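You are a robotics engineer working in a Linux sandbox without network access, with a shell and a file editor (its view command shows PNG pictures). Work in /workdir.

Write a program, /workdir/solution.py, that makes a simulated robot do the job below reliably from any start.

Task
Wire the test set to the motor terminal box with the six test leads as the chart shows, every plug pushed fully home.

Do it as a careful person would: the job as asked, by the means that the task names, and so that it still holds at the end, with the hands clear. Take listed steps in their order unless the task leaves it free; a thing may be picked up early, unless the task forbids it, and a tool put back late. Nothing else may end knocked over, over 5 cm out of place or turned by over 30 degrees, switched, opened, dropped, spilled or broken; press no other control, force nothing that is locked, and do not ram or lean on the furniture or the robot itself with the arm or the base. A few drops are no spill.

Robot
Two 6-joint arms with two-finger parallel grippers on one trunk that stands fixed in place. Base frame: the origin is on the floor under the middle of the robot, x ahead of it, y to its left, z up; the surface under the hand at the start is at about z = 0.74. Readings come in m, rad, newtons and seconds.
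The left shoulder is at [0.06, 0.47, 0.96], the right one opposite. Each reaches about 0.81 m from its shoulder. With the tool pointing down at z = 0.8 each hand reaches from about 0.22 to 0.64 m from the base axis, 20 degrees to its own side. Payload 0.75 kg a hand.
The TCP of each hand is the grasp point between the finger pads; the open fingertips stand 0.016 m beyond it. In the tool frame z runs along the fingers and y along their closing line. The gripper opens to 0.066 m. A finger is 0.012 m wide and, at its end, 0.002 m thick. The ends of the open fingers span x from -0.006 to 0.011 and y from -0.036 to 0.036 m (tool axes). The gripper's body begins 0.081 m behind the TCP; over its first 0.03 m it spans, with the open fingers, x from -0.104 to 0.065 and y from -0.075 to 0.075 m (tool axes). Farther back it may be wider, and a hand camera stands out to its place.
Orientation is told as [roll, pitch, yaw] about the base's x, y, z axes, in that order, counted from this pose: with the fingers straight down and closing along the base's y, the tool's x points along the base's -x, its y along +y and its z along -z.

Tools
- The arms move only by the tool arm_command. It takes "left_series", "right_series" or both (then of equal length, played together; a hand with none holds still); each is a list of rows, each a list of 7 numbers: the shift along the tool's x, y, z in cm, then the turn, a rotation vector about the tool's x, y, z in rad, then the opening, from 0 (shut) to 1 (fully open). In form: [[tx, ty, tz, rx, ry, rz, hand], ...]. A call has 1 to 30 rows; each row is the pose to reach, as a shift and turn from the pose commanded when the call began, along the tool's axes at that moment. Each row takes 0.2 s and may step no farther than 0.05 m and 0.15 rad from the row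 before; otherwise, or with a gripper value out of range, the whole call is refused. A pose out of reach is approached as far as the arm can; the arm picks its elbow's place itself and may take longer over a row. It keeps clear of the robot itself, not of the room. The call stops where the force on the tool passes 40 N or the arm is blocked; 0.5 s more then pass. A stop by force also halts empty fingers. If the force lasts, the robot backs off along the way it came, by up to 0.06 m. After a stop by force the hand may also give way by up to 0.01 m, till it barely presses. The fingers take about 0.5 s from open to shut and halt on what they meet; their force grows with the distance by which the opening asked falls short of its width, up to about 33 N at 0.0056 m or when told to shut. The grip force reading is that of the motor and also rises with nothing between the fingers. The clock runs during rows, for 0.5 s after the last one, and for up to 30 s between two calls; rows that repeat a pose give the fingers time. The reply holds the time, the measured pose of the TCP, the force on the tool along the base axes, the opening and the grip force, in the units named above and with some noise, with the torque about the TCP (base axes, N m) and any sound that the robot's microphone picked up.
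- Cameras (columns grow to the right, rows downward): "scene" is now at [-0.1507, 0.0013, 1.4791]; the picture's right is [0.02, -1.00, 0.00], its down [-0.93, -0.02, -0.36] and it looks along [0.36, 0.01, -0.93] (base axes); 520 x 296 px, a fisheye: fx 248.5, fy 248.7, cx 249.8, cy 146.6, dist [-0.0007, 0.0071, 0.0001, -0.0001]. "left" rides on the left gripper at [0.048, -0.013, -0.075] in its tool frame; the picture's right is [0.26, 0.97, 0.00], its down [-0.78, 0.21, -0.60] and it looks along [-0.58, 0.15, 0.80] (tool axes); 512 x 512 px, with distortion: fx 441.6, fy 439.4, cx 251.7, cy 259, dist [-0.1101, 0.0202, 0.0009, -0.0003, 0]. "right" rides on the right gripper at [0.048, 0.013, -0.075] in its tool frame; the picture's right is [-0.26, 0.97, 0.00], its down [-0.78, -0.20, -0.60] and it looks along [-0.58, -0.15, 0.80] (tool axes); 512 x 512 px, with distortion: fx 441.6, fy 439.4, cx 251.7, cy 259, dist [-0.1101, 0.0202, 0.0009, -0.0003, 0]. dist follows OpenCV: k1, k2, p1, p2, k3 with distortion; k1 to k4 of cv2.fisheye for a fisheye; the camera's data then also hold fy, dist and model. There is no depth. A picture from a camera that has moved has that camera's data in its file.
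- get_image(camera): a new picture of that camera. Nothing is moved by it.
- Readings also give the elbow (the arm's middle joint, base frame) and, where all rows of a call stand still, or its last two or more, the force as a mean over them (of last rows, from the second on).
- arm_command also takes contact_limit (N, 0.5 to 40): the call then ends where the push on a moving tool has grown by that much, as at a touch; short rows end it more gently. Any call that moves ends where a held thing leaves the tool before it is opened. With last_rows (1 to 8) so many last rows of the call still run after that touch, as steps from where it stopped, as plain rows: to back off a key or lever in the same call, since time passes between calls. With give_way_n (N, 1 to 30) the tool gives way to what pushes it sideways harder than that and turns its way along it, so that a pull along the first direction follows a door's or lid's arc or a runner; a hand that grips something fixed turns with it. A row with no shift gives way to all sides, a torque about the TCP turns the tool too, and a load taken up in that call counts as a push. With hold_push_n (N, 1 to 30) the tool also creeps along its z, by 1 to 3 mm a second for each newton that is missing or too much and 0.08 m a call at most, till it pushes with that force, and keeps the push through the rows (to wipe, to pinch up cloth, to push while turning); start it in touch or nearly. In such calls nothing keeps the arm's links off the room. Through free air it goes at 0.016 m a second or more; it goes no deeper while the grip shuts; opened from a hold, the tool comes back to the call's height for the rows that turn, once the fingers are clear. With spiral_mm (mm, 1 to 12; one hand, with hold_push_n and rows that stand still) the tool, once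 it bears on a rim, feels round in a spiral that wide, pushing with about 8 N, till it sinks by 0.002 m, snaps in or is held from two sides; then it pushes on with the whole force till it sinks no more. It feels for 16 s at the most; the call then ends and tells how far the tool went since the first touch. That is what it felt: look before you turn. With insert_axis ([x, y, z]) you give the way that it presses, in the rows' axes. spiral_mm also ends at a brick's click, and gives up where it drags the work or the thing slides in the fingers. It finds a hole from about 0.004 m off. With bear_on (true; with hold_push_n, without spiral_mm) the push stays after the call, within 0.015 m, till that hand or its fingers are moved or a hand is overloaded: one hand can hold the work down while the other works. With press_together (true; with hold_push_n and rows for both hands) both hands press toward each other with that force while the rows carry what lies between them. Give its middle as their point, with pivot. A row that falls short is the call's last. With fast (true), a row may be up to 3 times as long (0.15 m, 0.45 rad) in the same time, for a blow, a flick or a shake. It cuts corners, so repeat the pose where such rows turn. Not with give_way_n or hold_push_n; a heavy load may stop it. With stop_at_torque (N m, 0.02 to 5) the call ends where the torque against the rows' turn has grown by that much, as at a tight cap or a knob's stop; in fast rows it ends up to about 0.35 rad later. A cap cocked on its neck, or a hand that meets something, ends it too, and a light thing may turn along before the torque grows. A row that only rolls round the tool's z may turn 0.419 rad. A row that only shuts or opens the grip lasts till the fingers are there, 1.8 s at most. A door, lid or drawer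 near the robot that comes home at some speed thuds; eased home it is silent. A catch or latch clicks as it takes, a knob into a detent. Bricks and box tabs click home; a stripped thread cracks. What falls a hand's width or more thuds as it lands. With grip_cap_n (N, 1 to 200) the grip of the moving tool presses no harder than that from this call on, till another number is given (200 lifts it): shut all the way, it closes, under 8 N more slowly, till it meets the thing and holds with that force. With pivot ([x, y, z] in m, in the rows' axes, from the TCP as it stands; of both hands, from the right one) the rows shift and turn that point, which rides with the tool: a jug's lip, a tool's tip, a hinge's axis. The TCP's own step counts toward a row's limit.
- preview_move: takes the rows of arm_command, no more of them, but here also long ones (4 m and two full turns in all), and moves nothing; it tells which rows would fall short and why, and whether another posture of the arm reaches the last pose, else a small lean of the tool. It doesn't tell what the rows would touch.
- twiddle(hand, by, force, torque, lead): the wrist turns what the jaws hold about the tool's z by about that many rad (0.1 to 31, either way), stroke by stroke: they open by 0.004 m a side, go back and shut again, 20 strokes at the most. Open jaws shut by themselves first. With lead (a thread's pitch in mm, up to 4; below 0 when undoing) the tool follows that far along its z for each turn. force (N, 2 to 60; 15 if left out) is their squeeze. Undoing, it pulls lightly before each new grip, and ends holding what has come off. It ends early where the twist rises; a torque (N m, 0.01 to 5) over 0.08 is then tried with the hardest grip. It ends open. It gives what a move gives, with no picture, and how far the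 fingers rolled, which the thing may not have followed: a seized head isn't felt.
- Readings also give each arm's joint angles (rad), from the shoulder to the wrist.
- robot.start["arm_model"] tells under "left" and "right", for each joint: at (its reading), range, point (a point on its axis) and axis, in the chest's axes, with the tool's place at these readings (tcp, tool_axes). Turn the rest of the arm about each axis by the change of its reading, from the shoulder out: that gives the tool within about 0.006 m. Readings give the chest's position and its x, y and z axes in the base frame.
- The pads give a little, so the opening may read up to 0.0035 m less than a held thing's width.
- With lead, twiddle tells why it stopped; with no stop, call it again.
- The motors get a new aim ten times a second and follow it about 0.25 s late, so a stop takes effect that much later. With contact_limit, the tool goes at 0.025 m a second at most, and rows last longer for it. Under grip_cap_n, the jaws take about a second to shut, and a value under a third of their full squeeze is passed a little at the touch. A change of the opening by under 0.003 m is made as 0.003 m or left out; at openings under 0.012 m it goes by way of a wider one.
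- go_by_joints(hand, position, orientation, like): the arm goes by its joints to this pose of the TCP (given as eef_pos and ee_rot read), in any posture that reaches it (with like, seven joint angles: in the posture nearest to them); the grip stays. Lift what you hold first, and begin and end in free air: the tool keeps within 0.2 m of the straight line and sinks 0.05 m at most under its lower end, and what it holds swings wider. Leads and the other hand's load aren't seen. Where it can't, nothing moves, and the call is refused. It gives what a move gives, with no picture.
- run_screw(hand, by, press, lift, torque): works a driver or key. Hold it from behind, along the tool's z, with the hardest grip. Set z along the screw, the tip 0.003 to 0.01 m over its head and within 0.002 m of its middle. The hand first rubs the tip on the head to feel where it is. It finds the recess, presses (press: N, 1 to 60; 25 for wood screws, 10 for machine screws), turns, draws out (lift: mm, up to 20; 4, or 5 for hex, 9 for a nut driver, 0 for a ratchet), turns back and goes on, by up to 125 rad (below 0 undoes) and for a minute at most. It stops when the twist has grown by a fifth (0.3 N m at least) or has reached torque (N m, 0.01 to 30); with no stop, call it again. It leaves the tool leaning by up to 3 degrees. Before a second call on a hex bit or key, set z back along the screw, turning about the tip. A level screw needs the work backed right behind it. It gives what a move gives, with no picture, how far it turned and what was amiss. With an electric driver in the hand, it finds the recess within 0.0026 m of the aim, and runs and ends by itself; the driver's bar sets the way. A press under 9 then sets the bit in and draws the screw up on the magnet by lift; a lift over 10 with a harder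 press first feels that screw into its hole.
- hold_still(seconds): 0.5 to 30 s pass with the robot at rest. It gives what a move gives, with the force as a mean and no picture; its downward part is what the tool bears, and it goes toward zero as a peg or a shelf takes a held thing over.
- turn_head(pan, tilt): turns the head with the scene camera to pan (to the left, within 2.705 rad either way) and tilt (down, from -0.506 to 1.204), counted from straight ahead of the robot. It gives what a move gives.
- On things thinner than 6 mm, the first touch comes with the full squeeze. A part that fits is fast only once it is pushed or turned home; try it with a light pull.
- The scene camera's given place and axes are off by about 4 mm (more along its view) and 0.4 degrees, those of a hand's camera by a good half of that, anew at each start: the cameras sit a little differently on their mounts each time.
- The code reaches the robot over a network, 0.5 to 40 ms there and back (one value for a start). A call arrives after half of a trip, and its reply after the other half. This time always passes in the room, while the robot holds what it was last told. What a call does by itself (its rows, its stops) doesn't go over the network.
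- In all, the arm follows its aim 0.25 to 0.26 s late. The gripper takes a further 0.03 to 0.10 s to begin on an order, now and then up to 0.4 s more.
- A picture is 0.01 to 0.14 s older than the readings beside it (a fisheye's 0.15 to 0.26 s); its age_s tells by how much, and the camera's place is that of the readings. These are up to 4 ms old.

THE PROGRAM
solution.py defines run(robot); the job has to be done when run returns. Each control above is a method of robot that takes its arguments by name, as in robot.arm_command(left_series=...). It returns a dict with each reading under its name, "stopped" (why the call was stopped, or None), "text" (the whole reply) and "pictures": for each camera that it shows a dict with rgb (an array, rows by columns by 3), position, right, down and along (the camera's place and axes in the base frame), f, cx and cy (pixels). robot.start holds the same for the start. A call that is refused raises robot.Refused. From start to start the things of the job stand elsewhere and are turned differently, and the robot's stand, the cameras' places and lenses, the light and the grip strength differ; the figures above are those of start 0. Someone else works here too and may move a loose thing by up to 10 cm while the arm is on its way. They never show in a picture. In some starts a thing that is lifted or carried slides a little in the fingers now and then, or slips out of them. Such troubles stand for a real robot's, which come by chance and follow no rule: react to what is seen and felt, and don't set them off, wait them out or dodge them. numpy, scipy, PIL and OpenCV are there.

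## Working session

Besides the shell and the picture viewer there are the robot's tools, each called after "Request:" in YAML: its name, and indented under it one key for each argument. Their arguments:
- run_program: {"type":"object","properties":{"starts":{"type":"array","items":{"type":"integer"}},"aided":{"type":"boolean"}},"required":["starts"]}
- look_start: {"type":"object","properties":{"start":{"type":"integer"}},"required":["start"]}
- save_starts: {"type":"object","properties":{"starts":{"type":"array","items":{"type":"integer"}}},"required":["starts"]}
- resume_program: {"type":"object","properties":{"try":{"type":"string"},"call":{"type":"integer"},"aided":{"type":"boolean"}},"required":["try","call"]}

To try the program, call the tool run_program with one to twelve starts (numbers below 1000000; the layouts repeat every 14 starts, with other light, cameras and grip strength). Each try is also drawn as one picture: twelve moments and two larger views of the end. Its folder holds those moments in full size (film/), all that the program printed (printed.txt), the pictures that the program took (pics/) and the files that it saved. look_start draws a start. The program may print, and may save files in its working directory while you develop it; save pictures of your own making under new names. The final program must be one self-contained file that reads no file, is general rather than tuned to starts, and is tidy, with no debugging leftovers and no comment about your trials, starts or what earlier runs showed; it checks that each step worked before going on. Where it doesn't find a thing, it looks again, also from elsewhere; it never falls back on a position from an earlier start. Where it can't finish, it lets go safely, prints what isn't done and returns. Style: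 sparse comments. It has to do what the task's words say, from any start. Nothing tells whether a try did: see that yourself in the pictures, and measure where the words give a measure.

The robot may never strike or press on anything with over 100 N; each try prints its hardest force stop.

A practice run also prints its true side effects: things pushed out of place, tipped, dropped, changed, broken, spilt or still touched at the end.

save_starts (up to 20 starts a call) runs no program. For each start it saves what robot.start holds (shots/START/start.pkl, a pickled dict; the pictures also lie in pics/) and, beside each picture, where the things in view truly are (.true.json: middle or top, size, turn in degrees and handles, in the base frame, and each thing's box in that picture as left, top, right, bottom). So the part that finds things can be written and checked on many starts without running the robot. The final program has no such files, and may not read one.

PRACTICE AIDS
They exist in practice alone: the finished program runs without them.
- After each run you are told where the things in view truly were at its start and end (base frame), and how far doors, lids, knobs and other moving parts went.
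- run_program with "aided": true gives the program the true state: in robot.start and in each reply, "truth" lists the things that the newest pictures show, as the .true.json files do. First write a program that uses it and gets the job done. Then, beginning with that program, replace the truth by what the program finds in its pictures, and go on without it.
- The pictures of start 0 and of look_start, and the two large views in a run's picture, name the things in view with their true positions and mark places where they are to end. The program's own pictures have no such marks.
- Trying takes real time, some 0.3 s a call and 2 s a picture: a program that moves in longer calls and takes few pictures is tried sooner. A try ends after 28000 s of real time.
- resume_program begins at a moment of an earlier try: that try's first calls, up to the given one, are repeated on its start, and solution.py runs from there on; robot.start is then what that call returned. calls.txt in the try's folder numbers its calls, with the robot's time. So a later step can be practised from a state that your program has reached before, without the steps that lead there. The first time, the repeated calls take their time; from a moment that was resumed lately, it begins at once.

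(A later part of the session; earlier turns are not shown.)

```bash
cd /workdir && cat src/g_job*
```

```text
# ---------------------------------------------------------------- the job

CARRY, ALOFT = TABLE + 0.11, TABLE + 0.135
SHORT = 0.0007


class Job:
    """A socket is (panel, place), both counted from the left."""

    def __init__(self, robot):
        self.robot = robot
        self.arms = [Arm(robot, name) for name in SIDE]
        self.panels = []
        self.board = None
        self.chart = {}
        self.loose = {colour: [] for colour in COLOURS}
        self.misses = dict.fromkeys(COLOURS, 0)
        self.moves = dict.fromkeys(COLOURS, 0)
        self.wired = {}
        self.busy = None
        self.held = None
        self.colour = None

    # ------------------------------------------------------------ getting about

    @property
    def boxes(self):
        return [panel.pose for panel in self.panels]

    def seat(self, socket, depth=HOME):
        """The pose of a plug whose pin is this deep in a socket."""
        return self.panels[socket[0]].pose @ pose(SOCKETS[socket[1]] + (depth - PIN_END, 0, 0))

    def clearance(self, tool, opening, load=(), but=None):
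        """How far the hand keeps from the boxes, the plugs in them and what stands behind, and its body from the bench."""
        body = apply(tool, HAND)
        room = [box_distance(self.boxes, np.vstack([body, apply(tool, np.vstack([finger_points(opening), *load]))])), body[:, 2].min() - TABLE - 0.01]
        plugs = [apply(self.seat(socket), SPINE) for socket in self.wired if socket != but]
        return min(room + [hand_distance(tool, opening, np.vstack(plugs)) - BODY_RADIUS] if plugs else room)

    def usable(self, arm, tool, opening=NARROW, margin=0.004, elbow=0.65, but=None):
        return self.clearance(tool, opening, but=but) > margin and arm.posture(tool, elbow) is not None

    def travel(self, arm, goal, opening=None):
        """Go up along the fingers, across over the cables and down to a pose."""
        if self.busy not in (None, arm):
            self.park(self.busy)
        self.busy, start = arm, arm.tool
        floor, load, step = (ALOFT, (), 0.04) if self.held is None else (CARRY, [apply(self.held, PIN[-16::4])], 0.025)
        if opening and opening > arm.opening + 0.01 and start[2, 3] < floor - 0.015:
            arm.move(raised(start, floor), step=0.025, rest=0, learn=False)
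            start = arm.tool
        width = opening or arm.opening
        least = min(0.01, *(self.clearance(T, width, load) - 0.002 for T in (start, goal)))
        for more, back in ((0, 0), (0, 0.03), (0.03, 0.05), (0.06, 0), (0.06, 0.08), (0.12, 0.03)):
            over = [shifted(raised(T, floor), (-back, 0, np.clip(floor + more - T[2, 3], 0, more))) for T in (start, goal)]
            stops = [raised(start, floor), *over, raised(goal, floor), goal]
            stops = [T for T, last in zip(stops, [start] + stops) if not np.allclose(T, last)] or [goal]
            path = arm.route(stops, 0.02)
            if path and min(self.clearance(arm.forward(q)[0], width, load) for q in path) >= least:
                return arm.move(*stops, grip=opening and min(1.0, opening / JAW), step=step)
        raise Setback(f"no clear way to {goal[:3, 3].round(2)}")

    def park(self, arm):
        goal = pose((0.25, 0.40 * arm.side, 1.05), tool_axes(rad(20)))
        if arm.tool[2, 3] < ALOFT + 0.05:
            self.busy = arm
            self.travel(arm, shifted(goal, (0.03, -0.08 * arm.side, -0.07)), JAW)
        arm.move(goal, grip=1)
        if self.busy is arm:
            self.busy = None

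    def look(self, arm, first=None, doubt=0.02):
        """A hand picture; where a panel shows, it also tells where the hand truly is."""
        view = arm.look()
        ahead = apply(view.pose, (0, 0, 0.15))
        view.anchor = None
        for panel in sorted(self.panels, key=lambda p: (p is not first, np.linalg.norm(p.pose[:3, 3] - ahead))):
            T = panel.track(view, doubt) if panel.print is not None else None
            if T is not None:
                arm.correct(view, panel.pose @ inv(T))
                view.anchor = panel
                break
        return view

    # ------------------------------------------------------------ the boxes and the chart

    def find_boxes(self):
        for arm in self.arms:
            self.park(arm)
        for pan, tilt in ((0, 0.75), (0.15, 0.6), (-0.15, 0.9)):
            self.robot.turn_head(pan=pan, tilt=tilt)
            scene = View(self.robot.get_image(camera="scene")["pictures"]["scene"])
            boxes, self.board = spot_boxes(scene), spot_chart(scene)
            if boxes and self.board is not None:
                self.panels = [Panel(T) for T in boxes]
                return
        raise Setback("the two boxes and the chart were not found")

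    def learn_panels(self):
        sightings = []
        for arm, panel in zip(self.arms, self.panels):
            views, yaw = [], yaw_of(panel.pose)
            for distance, lean, aside in ((0.40, 20, 0), (0.45, 15, 0), (0.45, 15, 0.025), (0.45, 15, -0.025), (0.5, 5, 0)):
                target = apply(panel.pose, (0, aside, 0.005))
                arm.move(arm.aimed_at(target, distance, rad(lean), yaw - rad(10) * arm.side, (-0.015, 0, 0.016)))
                views.append(arm.look())
                if panel.learn(views[-1]):
                    break
            else:
                raise Setback("a socket panel could not be made out")
            for distance, lean, aside, swing in ((0.27, 20, -0.09, -15), (0.22, 25, 0.06, -20)):
                target = apply(panel.pose, (0, aside * arm.side, 0))
                arm.move(arm.aimed_at(target, distance, rad(lean), yaw + rad(swing) * arm.side))
                views.append(arm.look())
            mount, quality = fit_mount(views, arm.mount, arm.opening)
            dbg("mount", arm.name, quality, gap(arm.mount, mount) * 1e3)
            if quality > 0.6:
                for view in views:
                    view.pose = view.pose @ inv(arm.mount) @ mount
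                    hide_fingers(view, mount, arm.opening)
                arm.mount = mount
            sightings += views[-3:]
            self.park(arm)
        self.place_panels(sightings)

    def place_panels(self, views):
        """Put the panels where the hand cameras' places and their pictures agree best."""
        rough = np.array([[*p.pose[:2, 3], yaw_of(p.pose)] for p in self.panels])
        seen = [(view, [(k, T) for k, T in enumerate(p.track(view) for p in self.panels) if T is not None]) for view in views]
        placed = lambda x: [flat(px, py, TABLE + SOCKET_HEIGHT, yaw) for px, py, yaw in x.reshape(2, 3)]

        def residuals(x):
            poses, parts = placed(x), [((x.reshape(2, 3) - rough) / (0.015, 0.01, 0.03)).ravel()]
            for view, found in seen:
                cameras = [poses[k] @ inv(T) for k, T in found]
                parts += [gap(view.pose, camera)[[0, 1, 5]] / (0.005, 0.005, 0.08) for camera in cameras]
                if len(cameras) == 2:
                    parts.append(gap(*cameras)[[0, 1, 5]] / (0.003, 0.003, 0.012))
            return np.concatenate(parts)

        x = least_squares(residuals, rough.ravel(), loss="soft_l1", x_scale=0.01).x
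        dbg("panels", rough.ravel(), x, [[k for k, _ in found] for _, found in seen], residuals(x))
        for panel, T in zip(self.panels, placed(x)):
            panel.pose = T

    def read_chart(self):
        """Match the chart's labels with those over the sockets."""
        shapes, seen = [label_shapes(panel) for panel in self.panels], {}
        arm = self.arms[int(self.board[1, 3] < 0)]
        for distance, aside, lean in ((0.62, -0.02, 42), (0.55, -0.1, 42), (0.55, 0.09, 42), (0.5, -0.13, 30), (0.5, 0.12, 30)):
            target = apply(self.board, (0, aside, 0))
            self.travel(arm, arm.aimed_at(target, distance, rad(lean), yaw_of(self.board) - rad(15) * arm.side, (-0.022, 0, 0.016)))
            rows = read_rows(self.look(arm), self.board, shapes)
            if rows:
                colours = tuple(rows[0])
                seen[colours] = np.maximum(seen.get(colours, 0), rows[1])
                self.chart = match_sockets(colours, seen[colours])
                dbg("== chart", self.chart)
                if self.chart:
                    return
        raise Setback("the chart could not be read")

    # ------------------------------------------------------------ finding plugs

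    def inspect(self, spot, distance, swing=0.0, panel=None):
        """Look down on a place of the bench."""
        target = np.array([*spot[:2], LYING])
        near = self.arms[int(target[1] < (0 if self.busy is None else -0.05 * self.busy.side))]
        for arm, lean, more in itertools.product([near] + self.arms, (0, 10, -10, 20, 30), (0, 0.03, 0.06, 0.1)):
            tool = arm.aimed_at(target, distance + more, rad(lean), swing - rad(15) * arm.side, (0.004, 0, 0.016))
            if tool[2, 3] > ALOFT - 0.01 and self.usable(arm, tool, JAW, 0.015, 0.55):
                self.travel(arm, tool, JAW)
                return self.look(arm, panel)
        raise Setback(f"no view of {target.round(2)}")

    def open_sockets(self, colour):
        return [socket for socket in self.chart[colour] if socket not in self.wired]

    def plugs(self, colour):
        """The loose plugs of a lead as last seen, the left one first."""
        return sorted((T for _, T in self.loose[colour]), key=lambda T: -T[1, 3])

    def note_plugs(self, view, spot, size, colour):
        """Tells whether all loose plugs of this lead are known now."""
        seated = [view.pixels(self.seat(socket)[:3, 3]) for socket in self.chart[colour] if socket in self.wired]
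        fresh = [plug for plug in find_plugs(view, self.boxes, spot, size, colour)
                 if all(np.linalg.norm(view.pixels(plug[1][:3, 3]) - uv) > 20 for uv in seated)]
        same = lambda one, other: np.linalg.norm(one[1][:2, 3] - other[1][:2, 3]) < 0.03
        older = [old for old in self.loose[colour] if not any(same(old, new) and new[0] > old[0] for new in fresh)]
        fresh = [new for new in fresh if not any(same(old, new) for old in older)]
        wanted = len(self.open_sockets(colour))
        self.loose[colour] = sorted(fresh + older, key=lambda plug: -plug[0])[:wanted]
        dbg("plugs", colour, [((T[:2, 3] * 1e3).round().tolist(), round(np.degrees(yaw_of(T))), round(q, 2)) for q, T in self.loose[colour]])
        return len(self.loose[colour]) == wanted

    def sweep(self):
        for y in np.arange(0.525, -0.6, -0.15):
            with contextlib.suppress(Setback):
                view = self.inspect((0.44, y), 0.33)
                for colour in COLOURS:
                    self.note_plugs(view, (0.44, y), 0.4, colour)

    def locate(self, colour):
        """Fresh poses of the loose plugs of this lead, sought where they were and then ever farther off."""
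        guesses, self.loose[colour] = [T[:2, 3] for T in self.plugs(colour)], []
        spots = [np.mean([other for other in guesses if np.linalg.norm(other - guess) < 0.1], 0) for guess in guesses]
        spots = [spot for k, spot in enumerate(spots) if k == 0 or not np.allclose(spot, spots[0])]
        grid = [np.array([x, y]) for k, x in enumerate((0.32, 0.42, 0.52)) for y in np.arange(-0.55 + 0.07 * (k % 2), 0.6, 0.14)]
        ends = spots + [self.seat(socket)[:2, 3] for socket in self.chart[colour] if socket in self.wired]
        grid.sort(key=lambda spot: min([np.linalg.norm(spot - end) for end in ends], default=0))
        looks = [(spot, distance, swing) for distance, swing in ((0.24, 0), (0.31, 0.45), (0.27, -0.45)) for spot in spots]
        for k, (spot, distance, swing) in enumerate(looks + [(spot, 0.3, 0) for spot in grid]):
            if self.loose[colour] and k >= len(looks) + 8:
                break
            if k < len(looks) and any(np.linalg.norm(T[:2, 3] - spot) < 0.02 for T in self.plugs(colour)):
                continue
            with contextlib.suppress(Setback):
                if self.note_plugs(self.inspect(spot, distance, swing * np.sign(spot[1])), spot, 0.36, colour):
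                    break
        if not self.loose[colour]:
            raise Setback(f"a {colour} plug was not found")
        return self.plugs(colour)

    # ------------------------------------------------------------ choosing what to do

    def socket_roll(self, arm, socket, grip, strict=True):
        """The least roll about the pin with which this arm serves a socket, or None."""
        choices = [(0, 0.9), (8, 0.9), (16, 0.9), (16, 0.7), (22, 0.7)] + ([] if strict else [(22, 0.5), (30, 0.5), (-10, 0.5)])
        for roll, elbow in choices:
            rolled = nudge([0, 0, 0, -rad(roll) * arm.side, 0, 0]) @ grip
            if all(self.usable(arm, self.seat(socket, depth) @ rolled, 0.013, 0.001, elbow, socket) for depth in (0.018, -0.035)):
                return -rad(roll) * arm.side
        return None

    def can_take(self, arm, plug, grip, spare=0.0):
        tool = level(plug) @ grip
        return self.usable(arm, tool, elbow=0.62 + spare) and self.usable(arm, backed(tool, 0.04), elbow=0.5)

    def grips(self, colour, leans):
        """Leans and places along the body to take a plug by; after a miss, others come first."""
        misses = self.misses[colour]
        places = np.roll([0, -0.007, 0.003], -(misses // 2))
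        return [(rad(lean), along) for along in places for lean in np.roll(leans, -2 * misses)]

    def servers(self, colour, socket):
        """Arms and grips that serve a socket; first those that still do if the plug tilts a little."""
        ways = []
        for lean, along in self.grips(colour, (30, 24, 18, 35, 13)):
            for arm in sorted(self.arms, key=lambda arm: -arm.side * self.seat(socket)[1, 3]):
                if self.socket_roll(arm, socket, grip_on_bench(lean, along)) is not None:
                    tight = any(self.socket_roll(arm, socket, grip_on_bench(lean + tilt, along), False) is None for tilt in (0.08, -0.08))
                    ways.append((tight, arm, grip_on_bench(lean, along)))
        return [way[1:] for way in sorted(ways, key=lambda way: way[0])]

    def takers(self, colour, plug):
        """A few arms and grips that lift this plug at all."""
        grips = (grip_on_bench(lean, along, backwards, rad(roll)) for roll in (0, 15, -15, 28, -28) for backwards in (False, True)
                 for lean, along in self.grips(colour, (22, 30, 10, 36, 0)))
        ways = ((arm, grip) for grip in grips for arm in sorted(self.arms, key=lambda arm: -arm.side * plug[1, 3]) if self.can_take(arm, plug, grip))
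        return list(itertools.islice(ways, 8))

    def lead_paths(self, coming=None):
        return [slung(*map(self.seat, self.chart[colour])) for colour in COLOURS if colour == coming or not self.open_sockets(colour)]

    def other_end(self, colour, plug):
        ends = [self.seat(socket) for socket in self.chart[colour] if socket in self.wired] or self.plugs(colour)
< truncated lines 268-305 >
... colour for T in self.plugs(other) if cover(T, path) > 0]

    def make_way(self, colour):
        """Move aside what this lead would cover."""
        for other in [other for other, _ in self.covered(colour)]:
            try:
                self.locate(other)
                for plug in [T for name, T in self.covered(colour) if name == other][:1]:
                    self.lay_elsewhere(other, plug, (plug[0, 3] - 0.05, plug[1, 3]), coming=colour)
            except Setback as setback:
                self.recover(other, setback)

    def advance(self, colour):
        """Bring one plug of this lead a step further. Its left end stays the left one, so that the cable gets no coil."""
        plugs, sockets = self.locate(colour), self.open_sockets(colour)
        across = [self.seat(socket)[1, 3] for socket in sockets]
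        if len(plugs) == 2:
            faults = [max(0, side * (other[1, 3] - y) + 0.025) + max(0, cable_needed(self.seat(socket), other) - CABLE)
                      + 0.03 * (cover(other, slung(*map(self.seat, sockets))[len(SPINE) * k:][:len(SPINE)]) > 0)
                      for k, (side, other, socket, y) in enumerate(zip((1, -1), plugs[::-1], sockets, across))]
            ready = [k for k in np.argsort(faults) if faults[k] < 0.015 + 0.02 * self.moves[colour] ** 2]
            pairs = [(plugs[k], sockets[k]) for k in ready]
            leader = int(plugs[0][1, 3] + plugs[1][1, 3] > sum(across))
        else:
            pairs = [(plugs[0], min(sockets, key=lambda socket: abs(self.seat(socket)[1, 3] - plugs[0][1, 3])))]
        for plug, socket in pairs:
            for arm, grip in self.servers(colour, socket):
                if self.can_take(arm, plug, grip):
                    dbg("== direct", colour, arm.name, plug[:2, 3], round(np.degrees(yaw_of(plug))), socket)
                    self.pick(arm, colour, plug, grip)
                    return self.plug_in(arm, socket)
        plug, socket = pairs[0] if pairs else (plugs[leader], sockets[leader])
        y = np.clip(self.seat(socket)[1, 3], -0.02, 0.02)
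        if not pairs:
            side, other = 1 - 2 * leader, plugs[1 - leader][1, 3]
            y = np.clip(side * max(side * y, side * across[1 - leader] + 0.05), other - 0.3, other + 0.3)
        self.lay_elsewhere(colour, plug, (0.34, y), self.servers(colour, socket))

    # ------------------------------------------------------------ taking and laying down

    def line_up(self, arm, colour, plug, grip):
        """Bring the fingers close over a lying plug, following it if it has moved; tells the pose to take it in."""
        self.travel(arm, backed(level(plug) @ grip, 0.04), NARROW)
        for _ in range(5):
            seen = refit_lying(self.look(arm), self.boxes, colour, plug)
            if seen is None:
                raise Setback(f"the {colour} plug is not where it was")
            moved, plug = np.linalg.norm(seen[:2, 3] - plug[:2, 3]), seen
            dbg("hover", plug[:3, 3] * 1e3, np.degrees(yaw_of(plug)), moved)
            tool = level(plug) @ grip
            off = (inv(tool) @ arm.tool)[:3, 3]
            if self.clearance(tool, NARROW) < 0.001 or moved > 0.01 and not self.can_take(arm, plug, grip, -0.1):
                raise Setback(f"the {colour} plug cannot be taken that way")
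            if np.linalg.norm(off[:2]) < 0.003 and off[2] > -0.026:
                break
            if moved > 0.025:
                self.travel(arm, backed(tool, 0.04))
            else:
                arm.move(backed(tool, 0.018 if moved < 0.01 else 0.04), step=0.015)
        return tool

    def pick(self, arm, colour, plug, grip):
        tool = self.line_up(arm, colour, plug, grip)
        for sink in (0.002, 0.0055, 0.009):
            height = arm.tool[2, 3]
            arm.move(shifted(tool, (0, 0, -sink)), step=0.008, learn=False)
            dbg("landed", gap(tool, arm.tool)[:3] * 1e3)
            if arm.tool[2, 3] > min(height - 0.0015, tool[2, 3] - sink + 0.003):
                break
        if arm.tool[2, 3] > tool[2, 3] + 0.007:
            raise Setback(f"the fingers did not get down beside the {colour} plug")
        arm.set_grip(0, 3)
        if not 0.009 < arm.opening < 0.0142:
            arm.set_grip(NARROW)
            raise Setback(f"the fingers did not close on the {colour} plug alone")
        self.colour, self.held = colour, inv(upright(grip))
        self.loose[colour] = [known for known in self.loose[colour] if known[1] is not plug]
        arm.move(backed(tool, 0.015), backed(tool, 0.05), step=0.012)
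        self.watch(arm, fresh=True)

    def watch(self, arm, panel=None, doubt=0.02, fresh=False):
        """See how the plug sits in the fingers; tells the picture."""
        view = self.look(arm, panel, doubt)
        held = fit_held(view, arm.mount, arm.opening, self.colour, self.held, fresh) if arm.opening > 0.008 else None
        if held is None:
            raise Setback(f"the {self.colour} plug is no longer seen in the fingers")
        self.held = held
        return view

    def put_down(self, arm, place, grip):
        axes = (place @ grip)[:3, :3]
        tool = pose(place[:3, 3] - axes @ self.held[:3, 3], axes)
        self.travel(arm, shifted(tool, (0, 0, 0.025)))
        self.look(arm)
        tips = np.vstack([finger_corners(side, arm.opening)[:4] for side in (1, -1)])
        sink = apply(tool, np.vstack([tips, apply(self.held, BODY)]))[:, 2].min() - TABLE
        arm.move(shifted(tool, (0, 0, -sink - 0.001)), step=0.008, learn=False)
        self.let_go(arm)
        arm.move(backed(arm.tool, 0.05), step=0.015, rest=0, learn=False)

    def let_go(self, arm):
        self.loose[self.colour].insert(0, (1.0, level(arm.tool @ self.held)))
        self.held = None
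        arm.set_grip(NARROW)

    def recover(self, colour, setback):
        """After a setback: lay down what is held and get the hand up."""
        dbg("!! setback", setback)
        self.misses[colour] += 1
        arm = self.busy
        if self.held is not None and arm.opening > 0.004:
            with contextlib.suppress(Setback):
                here = arm.tool @ self.held
                if box_distance(self.boxes, apply(here, PIN)) < 0.03 and here[2, 3] > LYING + 0.02:
                    arm.move(shifted(arm.tool, -0.03 * here[:3, 0]), step=0.012)
                grip = upright(inv(self.held))
                places = (flat(x, here[1, 3], LYING, yaw) for x in (0.35, 0.39, 0.43) for yaw in (0, yaw_of(here)))
                place = next((T for T in places if self.can_take(arm, T, grip, -0.1)), None)
                if place is not None:
                    self.put_down(arm, place, grip)
        if self.held is not None:
            self.let_go(arm)
        if arm is not None and arm.tool[2, 3] < ALOFT - 0.02:
            with contextlib.suppress(Setback):
                arm.move(raised(arm.tool, ALOFT), step=0.02, learn=False)

    # ------------------------------------------------------------ plugging in

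    def plug_in(self, arm, socket):
        panel, hole = self.panels[socket[0]], self.seat(socket, 0) @ pose((PIN_END, 0, 0))

        def lined_up(depth):
            grip = upright(inv(self.held))
            roll = self.socket_roll(arm, socket, grip, False)
            if roll is None:
                raise Setback(f"the {self.colour} plug sits askew in the fingers")
            return self.seat(socket, depth) @ nudge([0, 0, 0, roll, 0, 0]) @ grip

        def tip():
            view = self.watch(arm, panel, 0.004)
            return apply(inv(hole) @ view.pose @ inv(arm.mount) @ self.held, (PIN_END, 0, 0))

        def tip_at(place):
            return pose(apply(hole, place) - axes @ apply(self.held, (PIN_END, 0, 0)), axes)

        self.travel(arm, shifted(lined_up(-0.045), (0, 0, 0.012)))
        for rise in (0.03, 0.06, None):
            if self.watch(arm, panel).anchor is panel:
                break
            if rise is None:
                raise Setback("the panel is hidden")
            arm.move(shifted(lined_up(-0.045 - rise), (0, 0, rise)), step=0.02)
        for attempt in range(5):
            arm.move(lined_up(-0.026), step=0.012)
            self.watch(arm, panel, 0.01)
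            axes = lined_up(0)[:3, :3]
            aside = np.array([(0, 0, 0), (0, 0, 1), (0, 0, -1), (0, 1, 0), (0, -1, 0)][attempt]) * 0.0013
            for depth in (-0.018, -0.011, -0.005, -0.001):
                arm.creep(tip_at(aside + (depth, 0, 0)))
                at = tip()
                dbg("tip", depth, at * 1e3)
            for tries in range(8):
                miss = (aside - at) * (0, 1, 1)
                if at[0] > 0.0035 or np.linalg.norm(miss) > 0.005:
                    break
                beyond = miss * min(1, 0.0004 * tries / (np.linalg.norm(miss) + 1e-6))
                push = hole[:3, :3] @ (800 * beyond + (1.5 + 0.4 * tries, 0, 0))
                arm.creep(tip_at(aside + beyond + (at[0] + 0.002, 0, 0)), push, learn=False)
                at = tip()
                dbg("feel", tries, at * 1e3, arm.force)
            if at[0] > 0.0035 and np.linalg.norm(at[1:]) < 0.0025:
                return self.seat_fully(arm, socket)
        raise Setback(f"the {self.colour} plug did not find its socket")

    def push_home(self, arm, socket, least):
        """Push straight, ever harder, till the plug is down to its shoulder and goes no farther."""
        seat = self.seat(socket, 0)
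        depth = (inv(seat) @ arm.tool @ self.held)[0, 3]
        for force in (7, 13, 18, 22, 25, 28, 31, 34):
            stopped = arm.creep(shifted(arm.tool, seat[:3, 0] * np.clip(HOME - depth, 0, 0.003)), seat[:3, 0] * force, learn=False)
            self.look(arm, self.panels[socket[0]], 0.004)
            before, depth = depth, (inv(seat) @ arm.tool @ self.held)[0, 3]
            dbg("push", force, depth * 1e3, arm.force)
            if stopped or depth > HOME + 0.005 or force >= least and depth > HOME - 0.0012 and depth - before < 0.0005:
                break
        arm.creep(arm.tool, learn=False)

    def seat_fully(self, arm, socket):
        """Push the held plug home, let go and see that it is."""
        for least in (22, 28, 34):
            self.push_home(arm, socket, least)
            arm.set_grip(NARROW)
            self.held, self.wired[socket] = None, self.colour
            depth = seated_depth(self.look(arm, self.panels[socket[0]]), self.colour, self.seat(socket))
            dbg("== seated", self.colour, socket, depth)
            if depth is None or depth > HOME - SHORT or least == 34:
                break
            self.take_seated(arm, socket, depth)
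        arm.move(backed(arm.tool, 0.05), step=0.015, rest=0, learn=False)
        if depth is None:
            self.verify(socket)

    def take_seated(self, arm, socket, depth):
        arm.set_grip(0, 3)
        if not 0.009 < arm.opening < 0.0155:
            arm.set_grip(NARROW)
            raise Setback(f"the fingers did not close on the seated {self.wired[socket]} plug")
        self.colour, self.held = self.wired.pop(socket), inv(arm.tool) @ self.seat(socket, depth)

    def depth_from_above(self, socket):
        """The deepest that a socket's plug is seen to sit, or None if it isn't seen."""
        panel, depths = self.panels[socket[0]], []
        for swing in (0, 0.4, -0.4):
            view = self.inspect(apply(self.seat(socket), (0.005, 0, 0)), 0.24, swing, panel)
            depth = seated_depth(view, self.wired[socket], self.seat(socket)) if view.anchor is panel else None
            depths += [] if depth is None else [depth]
            if depths and depths[0] > HOME - SHORT / 2:
                break
        dbg("== check", self.wired[socket], socket, np.array(depths) * 1e3)
        return np.median(depths) if depths else None

    def verify(self, socket):
        """Tells whether this socket's plug is home. If not, it is pushed in again, or noted as loose."""
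        colour, panel, depth = self.wired[socket], self.panels[socket[0]], self.depth_from_above(socket)
        if depth is not None and depth > HOME - SHORT:
            return True
        for arm, grip in self.servers(colour, socket)[:1]:
            grip = nudge([0, 0, 0, self.socket_roll(arm, socket, grip), 0, 0]) @ grip
            self.travel(arm, backed(self.seat(socket) @ grip, 0.03), NARROW)
            closer = seated_depth(self.look(arm, panel), colour, self.seat(socket))
            if depth is None and closer is None:
                del self.wired[socket]
                self.loose[colour].insert(0, (1.0, level(self.seat(socket, -0.02))))
                raise Setback(f"the {colour} plug is not in its socket")
            if depth is None and closer > HOME - SHORT:
                return True
            depth = depth if closer is None else min(closer, HOME)
            for distance in (0.015, 0):
                arm.move(backed(self.seat(socket, depth) @ grip, distance), step=0.008)
                self.look(arm, panel)
            self.take_seated(arm, socket, depth)
            self.seat_fully(arm, socket)
        return False

    # ------------------------------------------------------------ the whole

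    def hindrance(self, colour):
        """Leads that lie in the middle, and that will cover few others, come first."""
        middle = np.mean([box[1, 3] for box in self.boxes]) / 2
        return 0.04 * len(self.covered(colour)) + abs(np.mean([T[1, 3] for T in self.plugs(colour)] or [1]) - middle)

    def connect(self, colour):
        self.make_way(colour)
        for _ in range(10):
            if self.open_sockets(colour):
                try:
                    self.advance(colour)
                except Setback as setback:
                    self.recover(colour, setback)

    def wire(self):
        """Tells the sockets whose plug was seen to be home at the end."""
        self.find_boxes()
        self.learn_panels()
        self.read_chart()
        self.sweep()
        for _ in range(4):
            waiting = [colour for colour in COLOURS if self.open_sockets(colour)]
            while waiting:
                waiting.sort(key=self.hindrance)
                self.connect(waiting.pop(0))
            home = []
            for socket, colour in sorted(self.wired.items()):
                try:
                    home += [socket] * self.verify(socket)
                except Setback as setback:
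                    self.recover(colour, setback)
            dbg("== home", len(home))
            if len(home) == 2 * len(COLOURS):
                break
        return home


def run(robot):
    job = Job(robot)
    try:
        home = job.wire()
        for colour, sockets in job.chart.items():
            if not set(sockets) <= set(home):
                print(f"Not done: the {colour} lead is not fully home at both ends.")
    except Setback as setback:
        print(f"Not done: {setback}.")
    for arm in job.arms:
        with contextlib.suppress(Setback):
            job.park(arm)
```

```bash
cd /workdir && sed -n 262,312p src/g_job.py && cat src/c_read.py && cat dev/build.py && ls dev && cat dev/dbg* 2>/dev/null | head -80
```

```text
    def lead_paths(self, coming=None):
        return [slung(*map(self.seat, self.chart[colour])) for colour in COLOURS if colour == coming or not self.open_sockets(colour)]

    def other_end(self, colour, plug):
        ends = [self.seat(socket) for socket in self.chart[colour] if socket in self.wired] or self.plugs(colour)
        return next((T for T in ends if T is not plug), None)

    def lay_elsewhere(self, colour, plug, goal, servers=(), coming=None):
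        """Lay a plug on a free place near the goal, best one from which a server can take it."""
        takers, other, paths = self.takers(colour, plug), self.other_end(colour, plug), self.lead_paths(coming)
        if not takers:
            raise Setback(f"the {colour} plug is out of reach")
        clutter = clutter_map(self.inspect(goal, 0.3), self.boxes, goal, 0.4)
        footprint, places = block((-0.035, 0.035), (-0.02, 0.02), (0, 0)), []
        for x, y, yaw in itertools.product(np.arange(0.31, 0.46, 0.02), goal[1] + np.arange(-0.12, 0.121, 0.015), rad([0, -20, 20, -50, 50, -90, 90])):
            T = flat(x, y, LYING, yaw)
            cost = 3 * clutter(apply(T, footprint)).mean() + 3 * abs(x - goal[0]) + 4 * abs(y - goal[1]) + 0.3 * yaw ** 2
            cost += sum(cover(T, path) for path in paths) + (np.linalg.norm(T[:2, 3] - plug[:2, 3]) < 0.025)
            if other is not None:
                cost += 12 * max(0, cable_needed(T, other) - CABLE + 0.02)
                cost += 10 * max(0, 0.04 - (y - other[1, 3]) * np.sign(plug[1, 3] - other[1, 3])) * (len(self.loose[colour]) > 1)
            places.append((cost, T))
        best = (np.inf, None)
        for cost, T in sorted(places, key=lambda place: place[0]):
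            if cost > best[0]:
                break
            way = next((way for way in takers if self.can_take(way[0], T, way[1])), None)
            if way:
                rests = [T, T @ flat(0.012, 0.012, 0, 0.35), T @ flat(0.012, -0.012, 0, -0.35)] if servers else []
                cost += sum(0.25 for rest in rests if not any(self.can_take(arm, rest, grip) for arm, grip in servers[:4]))
                best = min(best, (cost, (*way, T)), key=lambda choice: choice[0])
        if best[1] is None:
            raise Setback(f"no place to lay the {colour} plug")
        arm, grip, place = best[1]
        dbg("== lay", colour, arm.name, plug[:2, 3], round(np.degrees(yaw_of(plug))), "to", place[:2, 3], round(np.degrees(yaw_of(place))), best[0])
        self.moves[colour] += 1
        self.pick(arm, colour, plug, grip)
        self.put_down(arm, place, grip)

    def covered(self, colour):
        """The loose plugs of other leads that this lead would lie over."""
        path = slung(*map(self.seat, self.chart[colour]))
        return [(other, T) for other in COLOURS if other != colour for T in self.plugs(other) if cover(T, path) > 0]

    def make_way(self, colour):
        """Move aside what this lead would cover."""
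        for other in [other for other, _ in self.covered(colour)]:
            try:
                self.locate(other)
                for plug in [T for name, T in self.covered(colour) if name == other][:1]:
# ---------------------------------------------------------------- the chart

ROW_STEP, LABEL_ASIDE, LETTER_HEIGHT = 0.0375, 0.1414, 0.0245
CHART_LEAN, CHART_HEIGHT = rad(30), 0.217


def chart_grid(cell, pad=0.0):
    return on_face(np.arange(-0.195 - pad, 0.195 + pad, cell)[None, :], np.arange(-0.118 - pad, 0.12 + pad, cell)[:, None])


def chart_model(cell):
    """Six rows, each a bar between two labels."""
    grid = chart_grid(cell)
    aside, off = np.abs(grid[..., 1]), np.abs(grid[..., 2] % ROW_STEP - ROW_STEP / 2)
    model = np.ones(aside.shape, np.float32)
    model[(aside < 0.05) & (off < 0.013) | (aside < 0.106) & (off < 0.004)] = 0.4
    model[(np.abs(aside - LABEL_ASIDE) < 0.016) & (off < 0.011)] = 0.6
    return blur(model, 0.003 / cell)


def spot_chart(scene):
    """The chart's rough pose from the head camera, or None."""
    cell, best = 0.005, (0.45, None)
    grid, model, grey = chart_grid(cell), chart_model(cell), scene.rgb.min(2)
    along = np.arange(-0.9, 0.9, cell)
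    strip = on_face(along[None, :], -grid[:, :1, 2])
    for yaw, x in itertools.product(rad(np.arange(-21, 21.1, 3)), np.arange(0.6, 1.0, 0.005)):
        T = flat(x, 0, TABLE + CHART_HEIGHT, yaw) @ nudge([0, 0, 0, 0, CHART_LEAN, 0])
        score = correlate(sample(grey, scene.pixels(apply(T, strip))), model)[0]
        if score.max() > best[0]:
            best = score.max(), T @ pose((0, -grid[0, 0, 1] - along[score.argmax()], 0))
    dbg("chart", best[0], best[1] is not None and best[1][:3, 3])
    return best[1]


def label_shapes(panel):
    """The lettering over each socket, cut out and brought to the size that it has on the chart, at 1 mm a cell."""
    corner, shapes = face_grid(panel.CELL)[0, 0], []
    for socket in SOCKETS:
        (left, top), (right, bottom) = (((corner - socket - on_face(*at))[1:] / panel.CELL).round().astype(int)
                                        for at in ((-0.019, -0.040), (0.019, -0.012)))
        field = panel.print[top:bottom, left:right]
        ink = 1 - (field - field.min()) / (np.percentile(field, 80) - field.min())
        blots, count = ndi.label(ink > 0.5)
        letters = [k + 1 for k, (rows, _) in enumerate(ndi.find_objects(blots)) if rows.stop - rows.start > 0.009 / panel.CELL]
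        rows, columns = ndi.find_objects(np.isin(blots, letters or range(count + 1)).astype(int))[0]
        shape = np.pad(ink.clip(0, 1)[rows, columns], ((1, 1), (12, 12)))
        scale = 1000 * LETTER_HEIGHT / (rows.stop - rows.start)
        shapes.append([blur(cv2.resize(1 - shape, None, fx=scale * wide, fy=scale * high, interpolation=cv2.INTER_AREA), 0.6)
                       for wide in (0.9, 0.95, 1, 1.05, 1.1) for high in (0.94, 1, 1.06)])
    return shapes


def read_rows(view, chart, shapes):
    """The rows' colours, and how like each label [row, column] is to each socket's [panel, socket]; 0 where hidden."""
    grey, model, best = view.rgb.min(2), chart_model(0.002), (0, None)
    for roll in rad(np.arange(-8, 8.1, 1)):
        T = chart @ nudge([0, 0, 0, roll, 0, 0])
        uv = view.pixels(apply(T, chart_grid(0.002, 0.08)))
        shown, picture = sample(view.free, uv) > 0.99, sample(grey, uv)
        c, r, score = peak(correlate(np.where(shown, picture, np.percentile(picture[shown], 70) if shown.any() else 0).astype(np.float32), model))
        if score > best[0]:
            best = score, T @ pose(on_face(c * 0.002 - 0.08, r * 0.002 - 0.08))
    dbg("rows", best[0])
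    if best[0] < 0.4:
        return None

    def patch(image, right, row, wide, high):
        grid = on_face(right + np.arange(-wide, wide, 0.001)[None, :], (row - 2.5) * ROW_STEP + np.arange(-high, high, 0.001)[:, None])
        return sample(image, view.pixels(apply(best[1], grid)))

    logs = np.log(view.rgb + 10)
    paper = np.percentile(patch(logs, 0, 2.5, 0.1, 0.1).reshape(-1, 3), 80, axis=0)
    bars = np.array([np.median(patch(logs, 0, row, 0.048, 0.012).reshape(-1, 3), 0) - paper for row in range(6)])
    chroma = bars - bars.mean(1, keepdims=True)
    plain = -np.linalg.norm(chroma, axis=1)
    likes = np.c_[chroma @ np.array(list(HUES.values())).T, plain + 0.3 * bars.mean(1), plain - 0.3 * bars.mean(1)]
    colours = [COLOURS[k] for k in linear_sum_assignment(-likes)[1]]
    scores = np.zeros((6, 2, 2, 6))
    for row, column in itertools.product(range(6), range(2)):
        right = (2 * column - 1) * LABEL_ASIDE
        if patch(view.free, right, row, 0.03, 0.014).min() > 0.99:
            label = patch(grey, right, row, 0.048, 0.023)
            scores[row, column] = [[max(correlate(label, shape).max() for shape in sizes) for sizes in panel] for panel in shapes]
    return colours, scores


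def match_sockets(colours, scores):
    """Each lead's two sockets as (panel, place), or None if the labels read so far leave a doubt."""
    chart = {colour: [] for colour in colours}
    columns = max(((0, 1), (1, 0)), key=lambda order: sum(scores[:, column, panel].max(1).sum() for panel, column in enumerate(order)))
    for panel, column in enumerate(columns):
        table = scores[:, column, panel]
        totals = sorted((table[range(6), order].sum(), order) for order in itertools.permutations(range(6)))
        dbg("match", totals[-1], totals[-1][0] - totals[-2][0], table[range(6), totals[-1][1]])
        if table[range(6), totals[-1][1]].min() < 0.6 or totals[-1][0] - totals[-2][0] < 0.08:
            return None
        for colour, place in zip(colours, totals[-1][1]):
            chart[colour].append((panel, place))
    return chart


import sys,glob,re
# usage: build.py [final | dev [extra.py]]
mode=sys.argv[1]
text="".join(open(f).read() for f in sorted(glob.glob('/workdir/src/*.py')))
if mode=='final':
    text="".join(l for l in text.splitlines(True) if not re.match(r'\s*dbg\w*\(',l))
    text=text.rstrip()+"\n"
else:
    text+="\n"+open('/workdir/dev/dbg.py').read()
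    for f in sys.argv[2:]: text+="\n"+open(f).read()
    text+='''
_run = run
def run(robot):
    import traceback
    try: _run(_Spy(robot))
    except Exception: dbg(traceback.format_exc()); print(traceback.format_exc()[-900:])
    finally: dbg_save()
'''
compile(text,'solution.py','exec')
open('/workdir/solution.py','w').write(text)
print(len(text.splitlines()),'lines')
aid.py
base.py
build.py
cam.py
dbg.py
dry.py
e1.py
e2.py
e3.py
e4.py
e5.py
ev_find.py
fing.py
id1.py
id2.py
id3.py
kin.py
lg.sh
lib.py
m_hand0.png
m_hand12.png
m_hand4.png
m_hand8.png
m_scene.png
mont.py
mt.py
ov.py
pan0.py
pan1.py
pp.pkl
pushes.py
relearn.py
rows.npy
runlib.py
show.py
t1.py
t10.py
t11.py
t12.py
t13.py
t14.py
t15.py
t16.py
t2.py
t20.py
t21.py
t22.py
t23.py
t24.py
t25.py
t26.py
t27.py
t3.py
t4.py
t5.py
t6.py
t7.py
t8.py
t9.py
trk.py
v.png
v2.png
x_collect.py
import pickle as _pk, time as _tm
_LOG, _EV, _N, _VIEWS = [], [], [0], []
_T, _T0 = {}, _tm.time()
def _fmt(x):
    if isinstance(x, np.ndarray): return np.array2string(x, precision=4 if np.abs(x).max(initial=0) < 1 else 1, suppress_small=True, max_line_width=300)
    if isinstance(x, (float, np.floating)): return "%.4g" % x
    return str(x)
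def dbg(*a):
    s = " ".join(_fmt(x) for x in a); _LOG.append("[%d] %s" % (_N[0], s))
    if globals().get("ECHO"): print(s)
def _flush():
    while _VIEWS:
        k, v = _VIEWS.pop(); _EV[k]["final"] = v.pose.copy()
def dbg_view(arm, view):
    _flush()
    _VIEWS.append((len(_EV), view)); _EV.append(dict(kind="view", n=_N[0], arm=arm.name, pose=view.pose.copy(), mount=arm.mount.copy(), opening=arm.opening, q=arm.q.copy(), offset=arm.offset.copy()))
def dbg_move(arm, options):
    r = arm.reply
    _EV.append(dict(kind="move", n=_N[0], arm=arm.name, aim=arm.aim.copy(), q=arm.q.copy(), options=options, stopped=r["stopped"], force=arm.force, tool=arm.tool, opening=arm.opening))
    extra = [l for l in r["text"].split("\n") if not l.startswith(("left_", "right_", "time_s", "chest", "head pan", "left joints", "right joints"))]
    dbg("  mv", arm.name, arm.tool[:3, 3] * 1e3, "q", arm.q.round(2).tolist(), "lag", (arm.aim[:3, 3] - arm.reading[:3, 3]) * 1e3, "F", arm.force, "op", arm.opening, r["stopped"] or "", *extra)
def dbg_data(kind, **kw):
    _EV.append(dict(kind=kind, n=_N[0], **kw))
class _Spy:
    def __init__(s, r): s._r = r; s.start = r.start; s.Refused = r.Refused; s.truth = r.start.get("truth")
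    def __getattr__(s, k):
        f = getattr(s._r, k)
        def g(**kw):
            if k != "preview_move": _N[0] += 1
            t = _tm.time(); r = f(**kw); _T[k] = _T.get(k, 0) + _tm.time() - t
            if r.get("truth"): s.truth = r["truth"]; _EV.append(dict(kind="truth", n=_N[0], truth=r["truth"]))
            return r
        return g
def dbg_save():
    dbg("== time", round(_tm.time() - _T0), {k: round(v) for k, v in _T.items()})
    _flush()
    open("log.txt", "w").write("\n".join(_LOG) + "\n"); _pk.dump(_EV, open("ev.pkl", "wb"))
```

```bash
cd /workdir && cat dev/ov.py dev/pushes.py dev/lg.sh dev/dry.py; python dev/ov.py 012 0 1 | head -120
```

```text
import sys,glob,re
# compact overview of logs: ov.py run [starts]
for d in sorted(glob.glob(f'/workdir/runs/{sys.argv[1]}_start*'),key=lambda d:int(d.split('start')[1])):
    s=d.split('start')[1]
    if len(sys.argv)>2 and s not in sys.argv[2:]: continue
    out=[];last=None
    for l in open(d+'/log.txt'):
        m=re.match(r'\[(\d+)\] (.*)',l)
        if not m:
            if 'Error' in l: out.append(l.strip())
            continue
        n,t=m.groups(); w=t.split()
        if t.startswith('== lay'): x=f'{w[2][:3]}{w[3][0].upper()}'
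        elif t.startswith('== direct'): x=f'{w[2][:3].upper()}{w[3][0]}'
        elif t.startswith('== seated'): x='=%s'%(w[-1] if w[-1]=='None' else '%.1f'%(1e3*float(w[-1])))
        elif t.startswith('!!'): x=f'<{n} '+' '.join(w[2:]).replace('the ','')[:44]+'>'
        elif t.startswith('== home'): x='HOME'+w[-1]
        elif t.startswith('== check'): x='c'+'/'.join(re.findall(r'[\d.]+',t.split(')')[1]))
        elif t.startswith('== ') and w[1] not in('chart','time'): x=f'[{n} '+' '.join(w[1:4])+']'
        elif t.startswith('mv') or t.startswith('  mv'):
            x=f'STOP@{n}' if 'force' in t.split('op ')[-1] or 'block' in t.split('op ')[-1] else None
        else: x=None
        if x:
            key=re.sub(r'<\d+','<',x)
            if key==last and x[0]=='<': out[-1]+='+'
            else: out.append(x)
            last=key
    print(s,':',' '.join(out)[:1500]); print()
import sys,glob,re
for d in sorted(glob.glob(f'/workdir/runs/{sys.argv[1]}_start*'),key=lambda d:int(d.split('start')[1])):
    s=d.split('start')[1]
    if len(sys.argv)>2 and s not in sys.argv[2:]: continue
    out=[];tag=''
    for l in open(d+'/log.txt'):
        m=re.match(r'\[(\d+)\] (.*)',l)
        if not m: continue
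        n,t=m.groups(); w=t.split()
        if w[0]=='mv':
            arm=w[1][0]; op=re.search(r'op ([\d.]+)',t).group(1)
            if 'heard' in t: tag+='*'+re.search(r'heard: (\w+)',t).group(1)[0]
            if 'stopped in' in t: tag+='B' if 'blocked' in t else 'S'
        if w[0]=='push': out.append(f'{w[1]}:{float(w[2]):.1f}{tag}'); tag=''; pop=op
        if t.startswith('== seated'):
            print(s,n,arm,w[2][:3],w[3][1]+w[4][0],'%.1f'%(1e3*float(pop)),' '.join(out),'=>',w[-1] if w[-1]=='None' else '%.1f'%(1e3*float(w[-1])),tag); out=[]; tag=''
#!/bin/bash
# lg.sh run lo hi [exclude]
awk -F'[][]' -v a=$2 -v b=$3 '$2>=a && $2<=b' runs/$1*/log.txt | grep -v "track\|creep\|cand${4:+\\|$4}" | sed 's/stops so far[^a-z]*\(, the hardest at [0-9]* N\)\?//g; s/ lag \[[^]]*\]//; s/  */ /g' | cut -c1-${W:-165}
exec(open('/workdir/dev/lib.py').read())
import sys,time
from multiprocessing import Pool
CH={"red": [(0, 0), (1, 1)], "yellow": [(0, 1), (1, 0)], "blue": [(0, 2), (1, 3)], "green": [(0, 3), (1, 2)], "white": [(0, 4), (1, 5)], "black": [(0, 5), (1, 4)]}
def layout(i):
    seen={}; leads={}
    for f in glob.glob(f'shots/{i}/pics/*.true.json'):
        d=json.load(open(f))
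        for t in (d if isinstance(d,list) else d.get('things',d)):
            if t['name'].endswith('plug'): seen[(t['name'].split()[0],tuple(np.round(t['centre'],3)))]=flat(t['centre'][0]+0.003,t['centre'][1],LYING,rad(t['yaw']+90))@pose((-0.0085,0,0))
            if t['name'].endswith('lead'): leads[t['name'].split()[0]]=t
    rng=np.random.default_rng(i); W={c:[T for k,T in seen.items() if k[0]==c] for c in COLOURS}
    for c in COLOURS:
        m=np.array(leads[c]['centre']) if c in leads else np.array([0.38,0.4 if c=='blue' else -0.4,0])
        if not W[c]: a=rng.uniform(-0.6,0.6); W[c]=[flat(m[0],m[1],LYING,a)@pose((0.125,0.034,0))]
        if len(W[c])==1: T=W[c][0]; W[c].append(T@pose((0,0.068*np.sign(apply(inv(T),m)[1]),0)))
    B=spot_boxes(View(Fake(i).start['pictures']['scene']))
    mid=np.mean([b[1,3] for b in B]); return W,[flat(0.537,mid+s*0.136,0.795,0) for s in (1,-1)]
def sim(i):
    global find_plugs,refit_lying,fit_held,seated_depth,clutter_map
    _LOG.clear(); W,B=layout(i); J=Job(Fake(i)); S=dict(held=None,rows=0); t0=time.time()
    J.panels=[Panel(b) for b in B]; J.chart=CH
    def send(a,aims,grip=None):
        a.grip=a.grip if grip is None else grip; S['rows']+=len(aims)+2.5; a.aim=aims[-1]; a.force=np.zeros(3)
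        if a.grip==0 and S['held'] is None:
            c,k=min(((c,k) for c in W for k in (0,1)),key=lambda p:np.linalg.norm(W[p[0]][p[1]][:3,3]-a.tool[:3,3])); S['held']=(c,k,inv(a.tool)@W[c][k])
        if a.grip>0 and S['held'] is not None:
            c,k,_=S['held']; S['held']=None
            if W[c][k][2,3]<0.77: W[c][k]=flat(*W[c][k][:2,3],LYING,yaw_of(W[c][k]))
        a.opening=max(a.grip*JAW,0.0117)
    def place(a,q):
        a.q=q
        if S['held']:
            c,k,H=S['held']; W[c][k]=a.tool@H; o=W[c][1-k]; ex=cable_needed(W[c][k],o)-CABLE
            if ex>0.015:
                if o[2,3]>0.77: dbg('!! taut',c,ex)
                else: d=(W[c][k]-o)[:2,3]; d/=np.linalg.norm(d); W[c][1-k]=flat(*(o[:2,3]+d*ex),LYING,yaw_of(o)+min(1,ex/0.08)*wrap(np.arctan2(-d[1],-d[0])-yaw_of(o))); dbg('!! drag',c,ex)
    def move(a,*goals,grip=None,step=0.04,rest=2,learn=True):
        p=a.route(goals,step)
        if p is None: raise Setback('cannot reach')
        place(a,p[-1]); send(a,[a.aim]*(len(p)+rest),grip)
    def creep(a,goal,push=(0,0,0),learn=True):
        if np.linalg.norm(push)>6 and S['held']:
            tip=apply(goal@S['held'][2],(BODY_HALF,0,0)); goal=shifted(goal,(min(0,0.537-tip[0]),0,0))
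        place(a,a.inverse(goal,a.q)[0]); send(a,[a.aim]*4)
    class V:
        def pixels(s,p): return np.array(p)[:2]*3000
    def look(j,a,first=None,doubt=0): v=V(); v.anchor=first; v.pose=a.tool@a.mount; return v
    Arm.send,Arm.move,Arm.creep,Job.look=send,move,creep,look
    for n in ('find_boxes','learn_panels','read_chart'): setattr(Job,n,lambda s:None)
    find_plugs=lambda v,b,c,size,col:[(0.9,T.copy()) for T in W[col] if T[2,3]<0.77 and abs(T[1,3]-c[1])<0.09 and abs(T[0,3]-c[0])<0.18]
    refit_lying=lambda v,b,c,g:min(W[c],key=lambda T:np.linalg.norm(T[:3,3]-g[:3,3]))
    fit_held=lambda *a:S['held'][2]
    seated_depth=lambda v,c,seat:HOME
    clutter_map=lambda *a:(lambda p:np.zeros(len(p)))
    for a in J.arms: J.park(a)
    home=J.wire()
    L=[l[4:] for l in _LOG if ('==' in l or '!!' in l) and 'seated' not in l and 'check' not in l]
    short=' '.join((l.split()[2][:3].upper() if 'direct' in l else l.split()[2][:3] if 'lay' in l else '<'+l+'>') for l in L)
    return f'{i} mid {B[0][1,3]-0.136:.2f} sim {S["rows"]*0.2:.0f}s cpu {time.time()-t0:.0f}s: {short}',L
if __name__=='__main__':
    ids=[int(a) for a in sys.argv[1:]] or range(14)
    with Pool(2) as p:
        for s,L in p.imap(sim,ids):
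            print(s[:600])
            if len(ids)==1: print('\n'.join(L[:45]))
0 : redL yelR BLAl STOP@131 =16.4 BLAr =17.5 whiL whiL REDl =17.2 redL REDr <291 no clear way to [ 0.31 -0.01 0.79]> REDr =17.4 yelR YELl =17.0 YELr <398 no clear way to [ 0.47 -0.15 0.79]> yelR STOP@417 STOP@419 YELr <427 yellow plug is no longer seen in fingers> YELr <438 yellow plug is not where it was> YELr <457 yellow plug is no longer seen in fingers> STOP@545 <547 a yellow plug was not found>++ whiL WHIl STOP@729 =14.0 STOP@745 =16.9 WHIr =None c <802 white plug is not in its socket> <805 white plug is out of reach>++++++ greR GREr =17.9 greR GREl STOP@944 =17.2 bluL bluL BLUl =16.5 bluL BLUr =17.6 c17.2 c17.1 c16.9 c17.2 c16.9 c16.9 c17.3 c17.4 c17.1 c17.5 HOME10 <1133 white plug is out of reach>+++++++++ <1212 a yellow plug was not found>+++++++++ c17.2 c17.1 c17. c17.1 c16.8 c16.8 c17.2 c17.4 c17.1 c17.3 HOME10 <1777 white plug is out of reach>+++++++++ <1856 a yellow plug was not found>+++++++++ c17.2 c17.1 c17. c17.1 c16.9 c16.8 c17.3 c17.6 c17.2 c17.4 HOME10 <2421 white plug is out of reach> whiR WHIr <2448 white plug cannot be taken that way> WHIr STOP@2492 =18.4 <2559 a yellow plug was not found>+++++++++ c17.2 c17. c17. c17.1 c16.9 c16.7 c17.3 c17.5 c17.2 c17.3 c16.9 HOME11

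1 : whiL blaR REDl =17.2 redL REDr <153 no clear way to [ 0.31 -0. 0.79]> REDr =17.2 yelR BLAl STOP@257 =16.4 BLAr =17.9 whiL WHIl STOP@338 <338 left hand met something> WHIl <348 fingers did not get down beside white plug> WHIl STOP@405 =8.0 STOP@421 =16.8 WHIr <450 panel is hidden> STOP@453 WHIr <463 white plug is not where it was> WHIr <472 white plug is not where it was> WHIr <481 white plug is not where it was> WHIr <506 panel is hidden> STOP@509 WHIr <530 white plug is not where it was> yelR YELr STOP@596 =17.3 YELl <606 no clear way to [0.3 0.02 0.79]> YELl <755 yellow plug did not find its socket> YELl =15.2 =17.4 bluL BLUl =17.2 bluL BLUr =18.5 greR GREr =17.9 GREl STOP@1068 =17.7 c17.2 c16.9 c17.2 c17.4 c16.7 c17.1 c17.9 c17.2 c17.6 c17.3 c17.6 HOME11 WHIr <1124 fingers did not get down beside white plug> WHIr <1139 fingers did not get down beside white plug> WHIr <1154 fingers did not get down beside white plug> WHIr <1169 fingers did not get down beside white plug> WHIr <1184 fingers did not get down beside white plug> WHIr <1199 fingers did not get down beside white plug> WHIr <1214 fingers did not get down beside white plug> WHIr <1229 fingers did not get down beside white plug> WHIr <1244 fingers did not get down beside white plug> WHIr <1259 fingers did not get down beside white plug> c17.1 c17.1 c17.2 c17.5 c16.9 c17.2 c17.4 c17.2 c17.7 c17.5 c17.5 HOME11 WHIr <1299 fingers did not get down beside white plug> WHIr <1314 fingers did not get down beside white plug>
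```

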